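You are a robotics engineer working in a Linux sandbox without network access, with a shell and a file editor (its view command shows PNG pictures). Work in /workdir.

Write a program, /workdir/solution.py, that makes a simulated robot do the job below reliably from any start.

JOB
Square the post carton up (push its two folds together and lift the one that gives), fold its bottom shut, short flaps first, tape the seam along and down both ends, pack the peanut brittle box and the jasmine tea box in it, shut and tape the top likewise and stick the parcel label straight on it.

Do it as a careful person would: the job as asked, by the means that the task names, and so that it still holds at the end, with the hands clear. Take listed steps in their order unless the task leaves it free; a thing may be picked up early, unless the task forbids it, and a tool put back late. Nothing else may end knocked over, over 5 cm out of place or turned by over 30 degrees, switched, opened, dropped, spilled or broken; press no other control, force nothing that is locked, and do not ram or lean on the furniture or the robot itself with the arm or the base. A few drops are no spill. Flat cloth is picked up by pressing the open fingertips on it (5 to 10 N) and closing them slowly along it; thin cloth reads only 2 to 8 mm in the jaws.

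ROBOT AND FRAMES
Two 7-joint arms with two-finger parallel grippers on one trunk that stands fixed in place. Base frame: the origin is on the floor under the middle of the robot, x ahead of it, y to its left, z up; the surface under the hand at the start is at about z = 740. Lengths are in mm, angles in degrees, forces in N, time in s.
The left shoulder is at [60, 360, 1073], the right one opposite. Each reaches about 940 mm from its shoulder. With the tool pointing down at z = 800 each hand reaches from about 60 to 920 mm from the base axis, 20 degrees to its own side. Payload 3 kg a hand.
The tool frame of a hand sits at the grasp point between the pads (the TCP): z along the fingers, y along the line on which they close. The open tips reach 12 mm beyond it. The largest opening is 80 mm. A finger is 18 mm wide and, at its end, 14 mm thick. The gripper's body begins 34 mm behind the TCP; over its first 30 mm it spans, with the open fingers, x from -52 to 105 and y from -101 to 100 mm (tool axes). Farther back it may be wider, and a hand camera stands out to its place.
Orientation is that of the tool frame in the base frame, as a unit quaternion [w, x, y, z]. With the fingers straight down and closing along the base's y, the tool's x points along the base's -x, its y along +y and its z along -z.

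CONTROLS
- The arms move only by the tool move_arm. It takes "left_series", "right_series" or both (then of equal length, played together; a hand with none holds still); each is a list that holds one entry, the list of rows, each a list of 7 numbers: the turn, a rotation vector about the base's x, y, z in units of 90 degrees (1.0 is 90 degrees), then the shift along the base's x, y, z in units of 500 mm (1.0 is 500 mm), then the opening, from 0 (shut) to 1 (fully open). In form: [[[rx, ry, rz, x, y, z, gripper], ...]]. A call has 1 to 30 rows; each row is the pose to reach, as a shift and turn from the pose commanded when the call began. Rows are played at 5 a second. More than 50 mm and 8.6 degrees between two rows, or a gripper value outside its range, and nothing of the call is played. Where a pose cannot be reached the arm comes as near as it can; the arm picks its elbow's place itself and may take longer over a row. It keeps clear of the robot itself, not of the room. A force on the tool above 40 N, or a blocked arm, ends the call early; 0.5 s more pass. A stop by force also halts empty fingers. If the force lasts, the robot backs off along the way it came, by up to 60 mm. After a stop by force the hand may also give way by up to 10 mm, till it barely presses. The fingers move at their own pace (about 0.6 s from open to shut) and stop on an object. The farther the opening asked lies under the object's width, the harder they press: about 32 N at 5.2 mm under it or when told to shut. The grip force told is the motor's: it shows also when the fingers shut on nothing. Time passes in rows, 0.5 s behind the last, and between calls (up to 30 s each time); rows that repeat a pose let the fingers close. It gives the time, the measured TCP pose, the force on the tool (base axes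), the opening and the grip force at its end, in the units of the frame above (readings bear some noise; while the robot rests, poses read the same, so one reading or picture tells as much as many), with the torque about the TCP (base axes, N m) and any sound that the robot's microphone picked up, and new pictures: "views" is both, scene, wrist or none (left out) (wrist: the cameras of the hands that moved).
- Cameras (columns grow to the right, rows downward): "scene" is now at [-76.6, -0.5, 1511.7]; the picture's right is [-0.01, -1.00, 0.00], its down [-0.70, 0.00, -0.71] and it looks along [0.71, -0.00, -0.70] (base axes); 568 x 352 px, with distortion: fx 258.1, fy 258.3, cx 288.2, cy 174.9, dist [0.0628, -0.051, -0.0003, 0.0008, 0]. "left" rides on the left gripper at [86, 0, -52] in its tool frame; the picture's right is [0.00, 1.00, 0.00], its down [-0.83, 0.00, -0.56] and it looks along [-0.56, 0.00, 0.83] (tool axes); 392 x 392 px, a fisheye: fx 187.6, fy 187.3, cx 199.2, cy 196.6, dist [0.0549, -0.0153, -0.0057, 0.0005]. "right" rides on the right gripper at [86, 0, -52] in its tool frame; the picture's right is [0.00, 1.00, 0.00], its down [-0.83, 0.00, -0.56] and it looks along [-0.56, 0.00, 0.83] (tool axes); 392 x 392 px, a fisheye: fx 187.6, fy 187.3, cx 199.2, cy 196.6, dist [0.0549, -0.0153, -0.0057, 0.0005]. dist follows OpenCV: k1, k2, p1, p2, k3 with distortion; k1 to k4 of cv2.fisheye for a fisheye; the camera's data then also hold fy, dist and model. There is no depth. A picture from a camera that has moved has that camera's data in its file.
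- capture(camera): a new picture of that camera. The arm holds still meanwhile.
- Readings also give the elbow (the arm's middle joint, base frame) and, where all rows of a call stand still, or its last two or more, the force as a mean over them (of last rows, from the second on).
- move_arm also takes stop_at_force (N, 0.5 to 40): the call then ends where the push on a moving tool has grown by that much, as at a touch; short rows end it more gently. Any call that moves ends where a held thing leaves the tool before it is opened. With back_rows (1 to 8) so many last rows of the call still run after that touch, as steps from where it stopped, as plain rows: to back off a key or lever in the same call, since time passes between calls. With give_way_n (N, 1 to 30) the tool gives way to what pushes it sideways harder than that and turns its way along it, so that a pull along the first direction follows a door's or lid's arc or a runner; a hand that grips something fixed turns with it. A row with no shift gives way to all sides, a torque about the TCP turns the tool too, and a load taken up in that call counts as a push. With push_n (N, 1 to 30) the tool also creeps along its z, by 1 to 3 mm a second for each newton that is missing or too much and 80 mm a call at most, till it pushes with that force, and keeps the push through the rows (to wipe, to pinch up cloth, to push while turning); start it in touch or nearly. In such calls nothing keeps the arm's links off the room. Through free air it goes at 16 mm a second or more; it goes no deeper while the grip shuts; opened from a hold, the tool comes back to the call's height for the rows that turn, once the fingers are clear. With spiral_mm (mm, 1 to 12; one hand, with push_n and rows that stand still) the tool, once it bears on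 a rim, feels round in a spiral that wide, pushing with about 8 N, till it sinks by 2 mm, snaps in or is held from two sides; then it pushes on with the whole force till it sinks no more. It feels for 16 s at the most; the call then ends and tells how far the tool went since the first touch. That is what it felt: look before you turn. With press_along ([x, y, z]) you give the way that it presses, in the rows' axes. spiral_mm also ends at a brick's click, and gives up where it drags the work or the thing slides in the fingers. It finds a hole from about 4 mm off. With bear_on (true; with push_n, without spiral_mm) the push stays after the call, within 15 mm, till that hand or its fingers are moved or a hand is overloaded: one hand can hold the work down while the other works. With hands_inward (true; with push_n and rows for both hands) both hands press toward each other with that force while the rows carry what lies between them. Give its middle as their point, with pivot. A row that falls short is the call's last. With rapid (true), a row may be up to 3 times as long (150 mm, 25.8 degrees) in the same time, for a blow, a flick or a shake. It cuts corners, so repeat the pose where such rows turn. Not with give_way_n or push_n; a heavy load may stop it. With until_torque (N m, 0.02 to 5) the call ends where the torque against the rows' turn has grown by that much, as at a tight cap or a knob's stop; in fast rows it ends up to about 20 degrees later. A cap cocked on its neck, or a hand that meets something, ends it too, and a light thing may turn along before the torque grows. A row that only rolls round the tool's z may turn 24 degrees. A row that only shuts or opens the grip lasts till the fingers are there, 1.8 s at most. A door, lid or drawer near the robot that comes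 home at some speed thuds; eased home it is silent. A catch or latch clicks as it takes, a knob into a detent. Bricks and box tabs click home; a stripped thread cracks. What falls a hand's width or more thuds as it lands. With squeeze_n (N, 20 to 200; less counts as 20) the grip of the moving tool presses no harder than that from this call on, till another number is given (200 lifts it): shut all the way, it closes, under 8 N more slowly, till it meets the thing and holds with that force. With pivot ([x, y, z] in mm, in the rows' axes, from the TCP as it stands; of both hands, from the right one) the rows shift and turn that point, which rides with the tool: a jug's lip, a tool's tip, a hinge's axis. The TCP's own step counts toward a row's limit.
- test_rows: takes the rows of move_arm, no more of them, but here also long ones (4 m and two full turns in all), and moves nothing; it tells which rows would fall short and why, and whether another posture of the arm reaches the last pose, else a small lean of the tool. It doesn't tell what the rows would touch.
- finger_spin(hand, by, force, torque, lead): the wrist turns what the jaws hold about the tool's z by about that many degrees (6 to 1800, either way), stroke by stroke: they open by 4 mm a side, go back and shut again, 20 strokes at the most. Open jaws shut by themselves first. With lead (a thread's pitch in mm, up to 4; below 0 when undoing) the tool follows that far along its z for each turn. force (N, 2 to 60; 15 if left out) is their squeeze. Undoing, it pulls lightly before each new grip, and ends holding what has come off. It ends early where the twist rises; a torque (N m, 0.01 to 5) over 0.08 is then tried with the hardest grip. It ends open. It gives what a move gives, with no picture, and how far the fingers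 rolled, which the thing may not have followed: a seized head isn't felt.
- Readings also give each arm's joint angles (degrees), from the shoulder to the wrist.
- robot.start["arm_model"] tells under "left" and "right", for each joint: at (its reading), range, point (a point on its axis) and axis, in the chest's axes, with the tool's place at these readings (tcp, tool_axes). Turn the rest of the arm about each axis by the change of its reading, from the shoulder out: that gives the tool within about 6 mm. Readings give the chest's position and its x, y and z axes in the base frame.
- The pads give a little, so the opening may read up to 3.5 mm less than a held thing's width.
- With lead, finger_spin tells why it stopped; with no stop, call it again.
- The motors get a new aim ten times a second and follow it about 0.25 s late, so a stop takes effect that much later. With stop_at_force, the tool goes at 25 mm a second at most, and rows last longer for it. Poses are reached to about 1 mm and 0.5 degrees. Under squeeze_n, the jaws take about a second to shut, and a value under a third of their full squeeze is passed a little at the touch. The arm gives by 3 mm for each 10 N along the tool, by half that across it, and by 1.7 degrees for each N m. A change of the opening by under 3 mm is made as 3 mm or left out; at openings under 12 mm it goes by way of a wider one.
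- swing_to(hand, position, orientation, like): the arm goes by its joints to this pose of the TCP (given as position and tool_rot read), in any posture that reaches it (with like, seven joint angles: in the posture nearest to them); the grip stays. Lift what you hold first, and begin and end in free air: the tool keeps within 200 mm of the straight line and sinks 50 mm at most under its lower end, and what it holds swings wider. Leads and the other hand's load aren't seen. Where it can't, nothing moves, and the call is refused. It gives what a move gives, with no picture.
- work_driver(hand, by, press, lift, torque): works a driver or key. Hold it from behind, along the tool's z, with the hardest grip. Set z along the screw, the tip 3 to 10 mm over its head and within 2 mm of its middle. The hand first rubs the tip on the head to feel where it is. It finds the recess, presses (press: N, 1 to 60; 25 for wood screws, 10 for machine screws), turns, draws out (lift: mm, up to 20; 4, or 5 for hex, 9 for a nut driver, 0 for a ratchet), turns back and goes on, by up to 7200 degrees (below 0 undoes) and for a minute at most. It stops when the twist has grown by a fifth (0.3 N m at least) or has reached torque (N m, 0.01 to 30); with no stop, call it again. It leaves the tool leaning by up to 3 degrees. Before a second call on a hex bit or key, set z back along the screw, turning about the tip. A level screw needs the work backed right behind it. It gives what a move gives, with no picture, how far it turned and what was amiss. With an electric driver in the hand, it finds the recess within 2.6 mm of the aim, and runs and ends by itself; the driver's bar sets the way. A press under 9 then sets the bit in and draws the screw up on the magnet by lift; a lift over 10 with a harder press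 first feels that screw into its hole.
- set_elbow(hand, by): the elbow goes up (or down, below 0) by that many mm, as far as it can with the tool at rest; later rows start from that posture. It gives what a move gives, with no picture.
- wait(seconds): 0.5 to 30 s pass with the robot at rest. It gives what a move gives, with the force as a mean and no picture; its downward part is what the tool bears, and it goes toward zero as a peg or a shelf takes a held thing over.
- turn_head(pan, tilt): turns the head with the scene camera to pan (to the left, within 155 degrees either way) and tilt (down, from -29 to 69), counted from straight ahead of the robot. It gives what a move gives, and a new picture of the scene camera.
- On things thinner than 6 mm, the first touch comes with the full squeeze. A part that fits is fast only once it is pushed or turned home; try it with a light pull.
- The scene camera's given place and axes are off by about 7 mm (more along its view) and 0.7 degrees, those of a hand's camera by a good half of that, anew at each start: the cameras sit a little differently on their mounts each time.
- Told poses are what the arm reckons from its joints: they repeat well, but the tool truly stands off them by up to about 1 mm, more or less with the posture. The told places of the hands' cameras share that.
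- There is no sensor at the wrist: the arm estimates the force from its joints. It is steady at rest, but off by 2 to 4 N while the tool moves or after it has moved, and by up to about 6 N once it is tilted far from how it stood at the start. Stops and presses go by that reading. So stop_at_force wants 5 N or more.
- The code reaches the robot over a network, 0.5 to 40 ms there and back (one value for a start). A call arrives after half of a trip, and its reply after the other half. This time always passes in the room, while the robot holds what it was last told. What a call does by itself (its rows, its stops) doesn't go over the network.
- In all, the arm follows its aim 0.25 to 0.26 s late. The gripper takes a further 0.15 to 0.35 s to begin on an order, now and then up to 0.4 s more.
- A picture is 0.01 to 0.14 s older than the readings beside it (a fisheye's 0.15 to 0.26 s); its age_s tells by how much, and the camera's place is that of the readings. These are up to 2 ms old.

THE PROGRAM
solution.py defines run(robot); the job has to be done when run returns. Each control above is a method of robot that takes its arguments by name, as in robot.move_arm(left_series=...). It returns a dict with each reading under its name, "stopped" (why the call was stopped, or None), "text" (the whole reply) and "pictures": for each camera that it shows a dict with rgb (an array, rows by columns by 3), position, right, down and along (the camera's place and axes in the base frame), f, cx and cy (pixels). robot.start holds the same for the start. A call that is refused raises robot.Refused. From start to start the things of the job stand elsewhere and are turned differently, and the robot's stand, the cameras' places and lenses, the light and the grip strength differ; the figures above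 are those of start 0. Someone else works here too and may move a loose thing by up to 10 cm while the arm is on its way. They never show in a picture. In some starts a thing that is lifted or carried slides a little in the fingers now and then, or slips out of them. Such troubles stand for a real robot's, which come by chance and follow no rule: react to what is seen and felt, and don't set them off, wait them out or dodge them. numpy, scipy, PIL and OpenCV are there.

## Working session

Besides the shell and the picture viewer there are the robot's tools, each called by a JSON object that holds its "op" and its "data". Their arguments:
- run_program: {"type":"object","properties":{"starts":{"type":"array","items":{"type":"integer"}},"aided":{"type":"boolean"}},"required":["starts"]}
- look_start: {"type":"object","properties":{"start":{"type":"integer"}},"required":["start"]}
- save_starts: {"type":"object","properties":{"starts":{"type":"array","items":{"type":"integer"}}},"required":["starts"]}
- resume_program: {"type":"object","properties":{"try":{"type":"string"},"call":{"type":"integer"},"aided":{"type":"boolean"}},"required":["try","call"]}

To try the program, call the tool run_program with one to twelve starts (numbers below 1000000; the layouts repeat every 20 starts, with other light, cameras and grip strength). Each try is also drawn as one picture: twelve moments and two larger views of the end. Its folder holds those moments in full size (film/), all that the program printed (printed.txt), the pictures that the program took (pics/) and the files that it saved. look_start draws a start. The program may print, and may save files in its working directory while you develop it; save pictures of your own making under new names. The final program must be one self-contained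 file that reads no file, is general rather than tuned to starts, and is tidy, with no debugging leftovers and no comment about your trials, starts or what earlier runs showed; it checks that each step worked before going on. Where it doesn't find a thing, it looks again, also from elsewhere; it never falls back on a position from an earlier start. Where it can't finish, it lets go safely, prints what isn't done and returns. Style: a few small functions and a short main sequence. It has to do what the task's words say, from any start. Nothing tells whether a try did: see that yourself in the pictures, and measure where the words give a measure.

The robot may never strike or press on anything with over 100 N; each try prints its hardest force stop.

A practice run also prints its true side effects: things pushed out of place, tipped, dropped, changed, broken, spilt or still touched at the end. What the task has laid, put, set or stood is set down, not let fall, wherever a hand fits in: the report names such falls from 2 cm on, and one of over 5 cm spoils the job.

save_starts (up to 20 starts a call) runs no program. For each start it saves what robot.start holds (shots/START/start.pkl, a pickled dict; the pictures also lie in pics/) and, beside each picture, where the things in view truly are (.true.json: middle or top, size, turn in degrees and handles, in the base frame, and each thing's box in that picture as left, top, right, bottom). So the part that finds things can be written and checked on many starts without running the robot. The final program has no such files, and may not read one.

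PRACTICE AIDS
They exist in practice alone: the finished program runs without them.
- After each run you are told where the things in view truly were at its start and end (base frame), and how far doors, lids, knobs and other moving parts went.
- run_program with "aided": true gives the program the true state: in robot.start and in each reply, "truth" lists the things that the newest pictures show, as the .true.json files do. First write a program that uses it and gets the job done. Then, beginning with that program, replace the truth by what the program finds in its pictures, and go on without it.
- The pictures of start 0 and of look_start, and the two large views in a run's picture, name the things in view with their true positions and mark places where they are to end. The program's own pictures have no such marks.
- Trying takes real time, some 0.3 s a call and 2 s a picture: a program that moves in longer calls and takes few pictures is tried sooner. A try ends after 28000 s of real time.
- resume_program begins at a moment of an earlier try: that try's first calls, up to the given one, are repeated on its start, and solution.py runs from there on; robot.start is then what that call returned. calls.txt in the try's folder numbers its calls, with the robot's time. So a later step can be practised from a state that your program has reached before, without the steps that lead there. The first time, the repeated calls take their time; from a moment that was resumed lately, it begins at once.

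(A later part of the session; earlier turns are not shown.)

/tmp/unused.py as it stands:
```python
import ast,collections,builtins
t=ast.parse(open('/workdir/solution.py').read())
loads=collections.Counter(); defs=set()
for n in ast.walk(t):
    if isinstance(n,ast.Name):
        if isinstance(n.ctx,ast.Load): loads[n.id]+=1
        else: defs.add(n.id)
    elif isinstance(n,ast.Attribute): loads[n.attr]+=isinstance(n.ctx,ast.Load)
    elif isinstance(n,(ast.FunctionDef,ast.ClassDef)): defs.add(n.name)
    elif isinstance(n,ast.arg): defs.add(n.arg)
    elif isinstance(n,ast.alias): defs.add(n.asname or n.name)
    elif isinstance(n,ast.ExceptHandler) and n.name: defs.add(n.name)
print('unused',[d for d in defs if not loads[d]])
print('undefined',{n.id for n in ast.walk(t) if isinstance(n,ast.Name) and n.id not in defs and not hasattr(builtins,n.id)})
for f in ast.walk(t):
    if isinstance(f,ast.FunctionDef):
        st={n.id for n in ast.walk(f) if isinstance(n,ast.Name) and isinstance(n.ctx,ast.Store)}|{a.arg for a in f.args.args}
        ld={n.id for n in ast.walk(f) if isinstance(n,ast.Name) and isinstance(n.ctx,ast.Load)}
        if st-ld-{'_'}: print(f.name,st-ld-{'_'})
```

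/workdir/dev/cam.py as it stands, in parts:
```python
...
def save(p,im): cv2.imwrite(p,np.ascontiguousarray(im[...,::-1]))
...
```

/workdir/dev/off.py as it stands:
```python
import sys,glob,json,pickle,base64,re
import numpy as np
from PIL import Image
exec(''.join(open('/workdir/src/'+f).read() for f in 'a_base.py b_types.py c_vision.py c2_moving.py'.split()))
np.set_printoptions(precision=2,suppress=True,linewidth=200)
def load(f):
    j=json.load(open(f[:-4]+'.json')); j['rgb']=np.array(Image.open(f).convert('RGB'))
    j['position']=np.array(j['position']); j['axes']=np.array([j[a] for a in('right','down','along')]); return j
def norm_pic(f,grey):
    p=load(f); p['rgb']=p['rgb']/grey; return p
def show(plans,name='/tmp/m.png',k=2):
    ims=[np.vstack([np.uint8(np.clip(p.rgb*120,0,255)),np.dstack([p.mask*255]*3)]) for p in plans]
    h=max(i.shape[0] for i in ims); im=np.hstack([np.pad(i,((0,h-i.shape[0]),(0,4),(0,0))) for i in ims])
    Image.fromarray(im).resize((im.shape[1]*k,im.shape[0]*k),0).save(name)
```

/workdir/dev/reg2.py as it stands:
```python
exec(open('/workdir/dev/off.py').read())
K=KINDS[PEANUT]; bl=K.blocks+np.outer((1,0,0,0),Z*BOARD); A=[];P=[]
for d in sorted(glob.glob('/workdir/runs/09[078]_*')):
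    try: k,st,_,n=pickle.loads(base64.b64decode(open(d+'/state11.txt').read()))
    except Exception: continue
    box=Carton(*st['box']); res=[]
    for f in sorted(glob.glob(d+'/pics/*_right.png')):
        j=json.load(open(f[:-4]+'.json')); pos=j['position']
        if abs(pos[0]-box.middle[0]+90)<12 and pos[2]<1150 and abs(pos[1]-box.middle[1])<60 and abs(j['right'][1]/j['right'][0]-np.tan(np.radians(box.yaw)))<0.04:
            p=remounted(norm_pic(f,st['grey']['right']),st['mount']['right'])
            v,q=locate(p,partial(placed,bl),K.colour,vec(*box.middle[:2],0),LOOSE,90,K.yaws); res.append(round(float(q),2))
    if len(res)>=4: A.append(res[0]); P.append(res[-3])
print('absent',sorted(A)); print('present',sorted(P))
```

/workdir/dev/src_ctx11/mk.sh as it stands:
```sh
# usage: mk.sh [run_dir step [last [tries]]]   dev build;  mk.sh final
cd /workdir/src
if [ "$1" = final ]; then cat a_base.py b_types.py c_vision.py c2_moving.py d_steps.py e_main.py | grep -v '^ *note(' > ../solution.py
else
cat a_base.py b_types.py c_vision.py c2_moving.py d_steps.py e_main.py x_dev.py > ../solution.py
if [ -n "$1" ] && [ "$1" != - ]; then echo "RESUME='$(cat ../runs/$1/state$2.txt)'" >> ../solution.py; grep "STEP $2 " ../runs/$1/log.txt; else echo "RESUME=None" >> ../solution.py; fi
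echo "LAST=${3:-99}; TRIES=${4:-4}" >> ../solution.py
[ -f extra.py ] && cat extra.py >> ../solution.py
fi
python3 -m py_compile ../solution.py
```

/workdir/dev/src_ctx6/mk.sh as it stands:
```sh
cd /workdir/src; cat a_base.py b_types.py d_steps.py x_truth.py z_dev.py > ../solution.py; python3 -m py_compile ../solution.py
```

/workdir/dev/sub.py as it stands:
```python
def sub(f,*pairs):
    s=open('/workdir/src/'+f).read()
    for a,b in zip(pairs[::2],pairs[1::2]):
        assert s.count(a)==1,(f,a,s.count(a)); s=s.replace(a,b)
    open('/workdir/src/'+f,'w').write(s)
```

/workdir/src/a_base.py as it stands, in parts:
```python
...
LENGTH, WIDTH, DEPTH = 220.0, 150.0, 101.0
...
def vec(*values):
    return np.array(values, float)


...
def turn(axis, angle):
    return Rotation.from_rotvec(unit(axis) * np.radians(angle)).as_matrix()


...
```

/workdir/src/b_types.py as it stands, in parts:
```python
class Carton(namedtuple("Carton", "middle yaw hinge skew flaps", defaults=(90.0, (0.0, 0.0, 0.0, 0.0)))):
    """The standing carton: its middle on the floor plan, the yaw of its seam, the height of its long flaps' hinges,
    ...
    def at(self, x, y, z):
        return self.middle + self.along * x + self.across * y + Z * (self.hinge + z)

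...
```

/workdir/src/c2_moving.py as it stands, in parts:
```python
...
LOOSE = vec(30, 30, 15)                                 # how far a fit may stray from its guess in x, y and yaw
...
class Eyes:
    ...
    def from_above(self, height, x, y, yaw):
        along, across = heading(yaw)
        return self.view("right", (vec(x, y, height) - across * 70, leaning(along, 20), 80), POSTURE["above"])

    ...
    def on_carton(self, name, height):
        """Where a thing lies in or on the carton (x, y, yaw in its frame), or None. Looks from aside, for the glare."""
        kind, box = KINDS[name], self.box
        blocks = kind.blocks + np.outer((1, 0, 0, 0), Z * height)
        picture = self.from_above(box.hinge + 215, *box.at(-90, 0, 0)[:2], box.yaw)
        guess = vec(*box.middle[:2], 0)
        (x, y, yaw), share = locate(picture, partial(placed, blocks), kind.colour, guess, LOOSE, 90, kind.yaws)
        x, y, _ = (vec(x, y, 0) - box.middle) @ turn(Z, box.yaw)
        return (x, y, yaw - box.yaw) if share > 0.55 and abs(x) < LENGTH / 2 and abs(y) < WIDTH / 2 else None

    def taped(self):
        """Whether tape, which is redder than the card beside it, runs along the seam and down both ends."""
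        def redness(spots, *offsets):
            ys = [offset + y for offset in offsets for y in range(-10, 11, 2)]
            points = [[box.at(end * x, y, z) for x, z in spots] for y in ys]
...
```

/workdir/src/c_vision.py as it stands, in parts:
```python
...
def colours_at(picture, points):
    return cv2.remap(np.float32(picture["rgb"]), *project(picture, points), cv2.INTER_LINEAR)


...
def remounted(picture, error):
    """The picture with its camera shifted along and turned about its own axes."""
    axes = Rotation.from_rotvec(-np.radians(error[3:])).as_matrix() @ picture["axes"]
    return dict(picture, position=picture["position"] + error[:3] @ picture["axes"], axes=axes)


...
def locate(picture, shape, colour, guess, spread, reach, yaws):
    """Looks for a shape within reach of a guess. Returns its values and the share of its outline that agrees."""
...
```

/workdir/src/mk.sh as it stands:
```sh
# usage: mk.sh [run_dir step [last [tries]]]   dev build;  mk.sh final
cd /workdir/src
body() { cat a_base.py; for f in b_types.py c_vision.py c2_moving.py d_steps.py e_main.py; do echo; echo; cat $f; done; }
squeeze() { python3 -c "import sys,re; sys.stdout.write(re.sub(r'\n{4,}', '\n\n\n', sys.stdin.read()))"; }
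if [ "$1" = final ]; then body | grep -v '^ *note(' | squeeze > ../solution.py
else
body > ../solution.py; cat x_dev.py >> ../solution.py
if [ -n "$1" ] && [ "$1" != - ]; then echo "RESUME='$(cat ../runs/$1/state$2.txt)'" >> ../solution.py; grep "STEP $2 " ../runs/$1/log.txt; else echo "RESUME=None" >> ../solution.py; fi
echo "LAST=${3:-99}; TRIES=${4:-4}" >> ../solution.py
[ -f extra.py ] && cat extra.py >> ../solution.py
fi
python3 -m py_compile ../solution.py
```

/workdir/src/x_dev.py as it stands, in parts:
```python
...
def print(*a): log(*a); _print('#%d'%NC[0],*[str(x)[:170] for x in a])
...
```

```bash
cd /workdir; cat > /tmp/a.py <<'E'
exec(open('/workdir/dev/off.py').read())
for d in sorted(glob.glob('/workdir/runs/09[078]_*')):
    try: k,st,_,n=pickle.loads(base64.b64decode(open(d+'/state11.txt').read()))
    except Exception: continue
    box=Carton(*st['box']); res=[]
    for f in sorted(glob.glob(d+'/pics/*_right.png')):
        j=json.load(open(f[:-4]+'.json')); pos=j['position']
        if abs(pos[0]-box.middle[0]+90)<12 and pos[2]<1150 and abs(pos[1]-box.middle[1])<60 and abs(j['right'][1]/j['right'][0]-np.tan(np.radians(box.yaw)))<0.04: res.append(f)
    def hw(f,xs,ys,z):
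        p=remounted(norm_pic(f,st['grey']['right']),st['mount']['right'])
        c=cv2.blur(colours_at(p,np.array([[box.at(x,y,z) for x in xs] for y in ys])),(3,3)); r,g,b=np.moveaxis(c+0.02,-1,0); w=(r-b)/(r+b); h=(g-b)/np.maximum(r-b,.01); ok=(w>0.12)&(r>0.5)
        return h[ok],w[ok]
    h,w=hw(res[-3],range(-22,23),range(-50,51),-63); h2,w2=hw(res[0],range(-100,101,2),range(-110,111,2),-63)
    print(d[-7:],'box hue',np.percentile(h,[30,60,85]),'w',np.percentile(w,[10,50]),' card hue',np.percentile(h2,[50,90,99]),'w',np.percentile(w2,[50,90,99]))
E
python3 /tmp/a.py
```

```text
start40 box hue [0.61 0.67 0.71] w [0.35 0.42]  card hue [0.51 0.53 0.54] w [0.22 0.26 0.32]
start41 box hue [0.61 0.67 0.7 ] w [0.37 0.43]  card hue [0.49 0.52 0.53] w [0.22 0.29 0.32]
start42 box hue [0.6  0.66 0.69] w [0.37 0.43]  card hue [0.49 0.52 0.53] w [0.21 0.28 0.32]
start43 box hue [0.61 0.68 0.71] w [0.37 0.44]  card hue [0.5  0.51 0.54] w [0.22 0.31 0.35]
start44 box hue [0.59 0.66 0.69] w [0.42 0.48]  card hue [0.48 0.5  0.5 ] w [0.23 0.28 0.34]
start45 box hue [0.59 0.65 0.69] w [0.31 0.4 ]  card hue [0.49 0.52 0.53] w [0.22 0.29 0.33]
start47 box hue [0.62 0.68 0.72] w [0.28 0.38]  card hue [0.5  0.52 0.53] w [0.21 0.28 0.31]
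start49 box hue [0.61 0.68 0.72] w [0.37 0.46]  card hue [0.5  0.53 0.54] w [0.22 0.3  0.34]
start46 box hue [0.62 0.7  0.74] w [0.28 0.36]  card hue [0.51 0.53 0.54] w [0.21 0.27 0.3 ]
start48 box hue [0.61 0.67 0.71] w [0.4  0.47]  card hue [0.49 0.51 0.52] w [0.22 0.27 0.35]
start50 box hue [0.62 0.67 0.71] w [0.35 0.44]  card hue [0.49 0.52 0.53] w [0.22 0.26 0.3 ]
start52 box hue [0.63 0.7  0.75] w [0.28 0.36]  card hue [0.51 0.53 0.53] w [0.21 0.3  0.33]
start53 box hue [0.61 0.66 0.69] w [0.4  0.47]  card hue [0.48 0.5  0.51] w [0.22 0.26 0.33]
start54 box hue [0.59 0.65 0.69] w [0.38 0.46]  card hue [0.48 0.5  0.51] w [0.23 0.29 0.32]
start55 box hue [0.66 0.74 0.8 ] w [0.23 0.32]  card hue [0.5  0.53 0.54] w [0.23 0.28 0.33]
start56 box hue [0.61 0.67 0.72] w [0.23 0.33]  card hue [0.51 0.53 0.54] w [0.22 0.3  0.33]
start57 box hue [0.58 0.65 0.69] w [0.33 0.41]  card hue [0.48 0.51 0.52] w [0.22 0.27 0.32]
start58 box hue [0.6  0.66 0.69] w [0.43 0.49]  card hue [0.49 0.5  0.52] w [0.22 0.26 0.34]
start59 box hue [0.58 0.65 0.67] w [0.34 0.41]  card hue [0.49 0.51 0.53] w [0.22 0.26 0.32]
start51 box hue [0.59 0.65 0.7 ] w [0.27 0.35]  card hue [0.5  0.52 0.53] w [0.21 0.24 0.29]
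```

```bash
cd /workdir; for t in 0.585 0.6; do sed -i "s/(hue > 0\.[0-9]*)/(hue > $t)/" src/c_vision.py; python3 dev/reg2.py; done; sed -i "s/(hue > 0\.[0-9]*)/(hue > 0.59)/" src/c_vision.py; python3 dev/reg.py p 090 097 099 | sed "s/[]['.]*\[.*\]'\]//" | cut -d' ' -f1,3,6,7 | tr '\n' ';'; python3 dev/reg.py p 099 | cut -d' ' -f3-5 | tr '\n' ';'
```

```text
absent [0.0, 0.0, 0.0, 0.0, 0.0, 0.0, 0.0, 0.0, 0.0, 0.0, 0.0, 0.0, 0.0, 0.0, 0.0, 0.0, 0.0, 0.0, 0.0, 0.01]
present [0.78, 0.79, 0.79, 0.8, 0.81, 0.81, 0.82, 0.82, 0.82, 0.82, 0.83, 0.83, 0.83, 0.84, 0.84, 0.85, 0.85, 0.85, 0.87, 0.87]
absent [0.0, 0.0, 0.0, 0.0, 0.0, 0.0, 0.0, 0.0, 0.0, 0.0, 0.0, 0.0, 0.0, 0.0, 0.0, 0.0, 0.0, 0.0, 0.0, 0.0]
present [0.79, 0.81, 0.81, 0.82, 0.83, 0.84, 0.84, 0.84, 0.84, 0.84, 0.84, 0.85, 0.85, 0.86, 0.86, 0.86, 0.87, 0.87, 0.87, 0.88]
090/40  0.91 13;090/41  1.00 25;090/42  1.00 8;090/43  1.00 6;090/44  1.00 18;090/45  1.00 10;090/46  1.00 20;090/47  0.99 4;090/48  1.00 19;090/49  1.00 5;097/46  1.00 20;097/48  1.00 19;097/50  0.99 6;097/51  1.00 30;097/52  1.00 21;097/53  1.00 15;097/54  1.00 13;097/55  1.00 8;097/56  1.00 10;097/57  1.00 30;097/58  0.99 11;097/59  1.00 3;099/100  1.00 29;099/101  1.00 8;099/102  0.99 18;099/103  1.00 10;099/104  1.00 21;099/105  1.00 4;099/106  1.00 5;099/107  0.99 9;099/108  1.00 11;099/109  1.00 6;099/110  0.91 8;099/111  0.96 24;['0.96 [ 4.3;['0.98 [-0.8 -6.;['0.78 [7.4 3.1]'];['1.00 [ 3.2;['0.75 [ 0.6;['1.00 [ 3.7;['0.99 [-0.7 -0.4]'];['1.00 [-2.2 ;['1.00 [6.9 0.1]'];['1.00 [-1.8 -0.7]'];['0.94 [ 6.4;['0.75 [6. ;
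```

```bash
cd /workdir; sed -i "s/(hue > 0\.[0-9]*)/(hue > 0.6)/" src/c_vision.py; cd dev; python3 - <<'E'
from sub import sub
sub('c2_moving.py','''        picture = self.from_above(box.hinge + 215, *box.at(-90, 0, 0)[:2], box.yaw)
        guess = vec(*box.middle[:2], 0)
        (x, y, yaw), share = locate(picture, partial(placed, blocks), kind.colour, guess, LOOSE, 90, kind.yaws)
        x, y, _ = (vec(x, y, 0) - box.middle) @ turn(Z, box.yaw)
        return (x, y, yaw - box.yaw) if share > 0.55 and abs(x) < LENGTH / 2 and abs(y) < WIDTH / 2 else None
''','''        guess = vec(*box.middle[:2], 0)
        for aside in -90, 70:
            picture = self.from_above(box.hinge + 215, *box.at(aside, 0, 0)[:2], box.yaw)
            (x, y, yaw), share = locate(picture, partial(placed, blocks), kind.colour, guess, LOOSE, 90, kind.yaws)
            x, y, _ = (vec(x, y, 0) - box.middle) @ turn(Z, box.yaw)
            if share > 0.5 and abs(x) < LENGTH / 2 and abs(y) < WIDTH / 2:
                return x, y, yaw - box.yaw
        return None
''','''"""Where a thing lies in or on the carton (x, y, yaw in its frame), or None. Looks from aside, for the glare."""''','''"""Where a thing lies in or on the carton (x, y, yaw in its frame), or None."""''')
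E
cat > ver.py <<'E'
# montage of each run's tape checks (bottom near/far, top near/far) and last label look
import sys,glob,json,numpy as np
from PIL import Image,ImageDraw
ds=sorted(x for p in sys.argv[1:] for x in glob.glob('/workdir/runs/%s*'%p)); W=150; cells=[]
for d in ds:
    fs=sorted(glob.glob(d+'/pics/*_right.png')); J=[json.load(open(f[:-4]+'.json')) for f in fs]; row=[]
    tp=[i for i,j in enumerate(J) if abs(j['right'][1])>0.9 and abs(j['along'][2]+0.83)<0.03 and j['position'][1]>-420 and j['position'][2]>1080 and i>6]
    for i in tp[:2]+tp[-2:]: row.append(Image.open(fs[i]).crop((100,70,300,270)).resize((W,W)))
    row.append(Image.open(fs[-1]).crop((150,50,350,250)).resize((W,W))); cells.append((d.split('start')[1]+' n%d'%len(tp),row))
im=Image.new('RGB',(W*10+10,W*((len(cells)+1)//2)))
for k,(n,row) in enumerate(cells):
    for i,c in enumerate(row): im.paste(c,((k%2)*(5*W+10)+i*W,k//2*W))
    ImageDraw.Draw(im).text(((k%2)*(5*W+10)+2,k//2*W+2),n,fill=(255,255,0))
im.save('/tmp/m.png')
E
python3 ver.py 099
```

```text
(no output)
```

View /tmp/m.png

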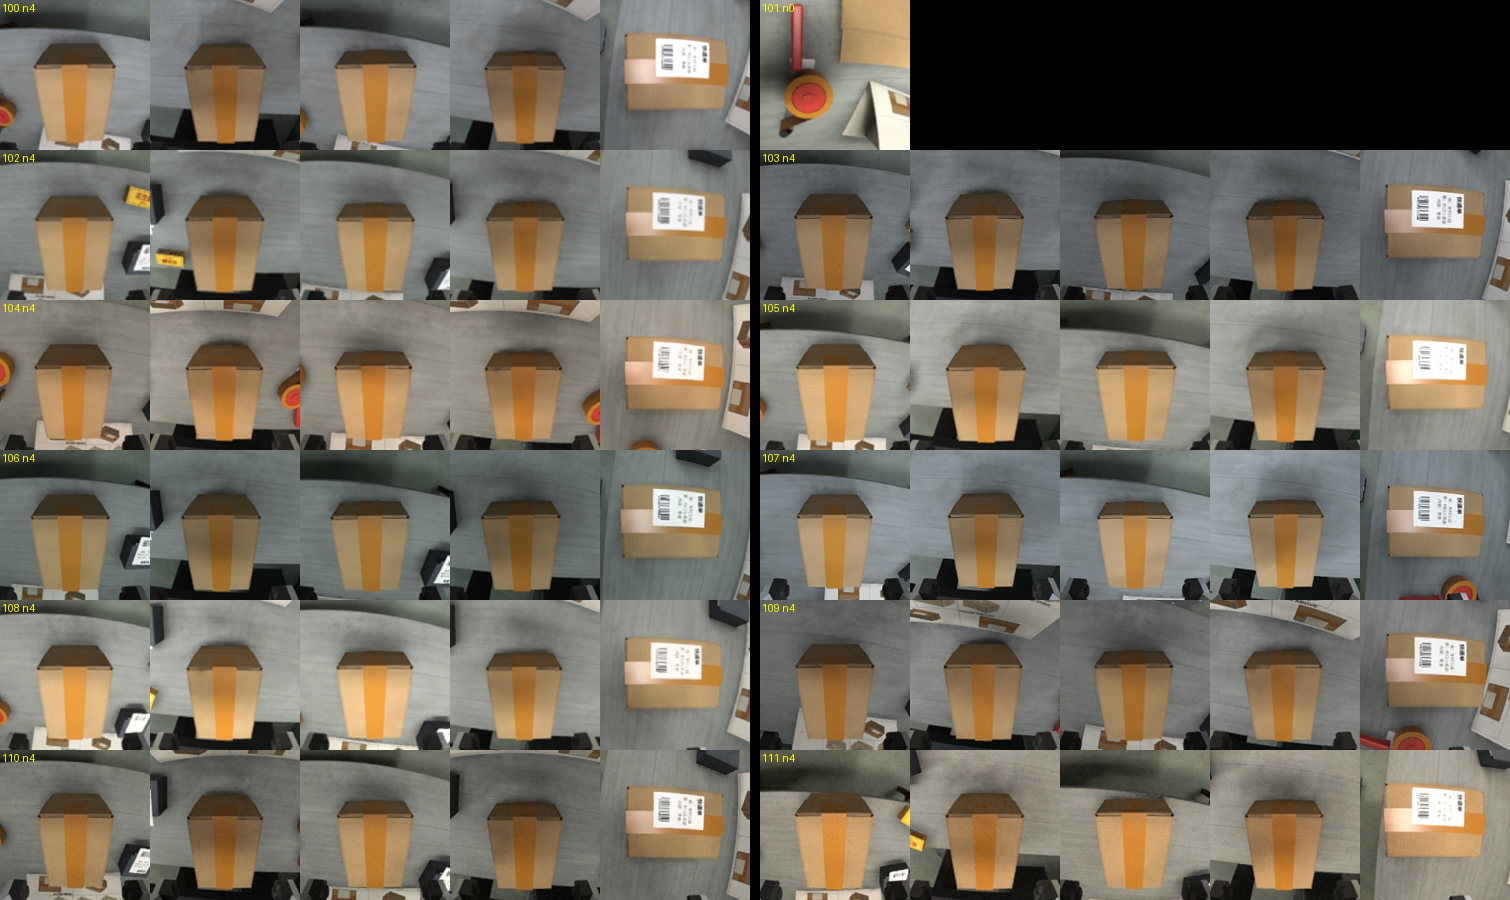

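```bash
cd /workdir/dev; python3 - <<'E'
s=open('ver.py').read()
s=s.replace("row.append(Image.open(fs[i]).crop((100,70,300,270)).resize((W,W)))","row.append(wall(fs[i]))").replace("W=150; cells=[]","""W=150; H=100; cells=[]
def wall(f):
    a=np.array(Image.open(f).convert('RGB').crop((139,108,259,178)).resize((W,H),Image.BICUBIC),float)
    return Image.fromarray(np.uint8(np.clip(a*150/a[35:50,35:115,0].mean(),0,255)))""").replace("crop((150,50,350,250)).resize((W,W))","crop((165,85,335,198)).resize((W,H))").replace("W*((len","H*((len").replace("k//2*W","k//2*H")
open('ver.py','w').write(s)
E
python3 ver.py 099; cd ../src; sh mk.sh final; python3 /tmp/unused.py; awk 'length>120 {print NR": "$0}' ../solution.py
```

```text
unused ['__init__', 'run', '_']
undefined set()
```

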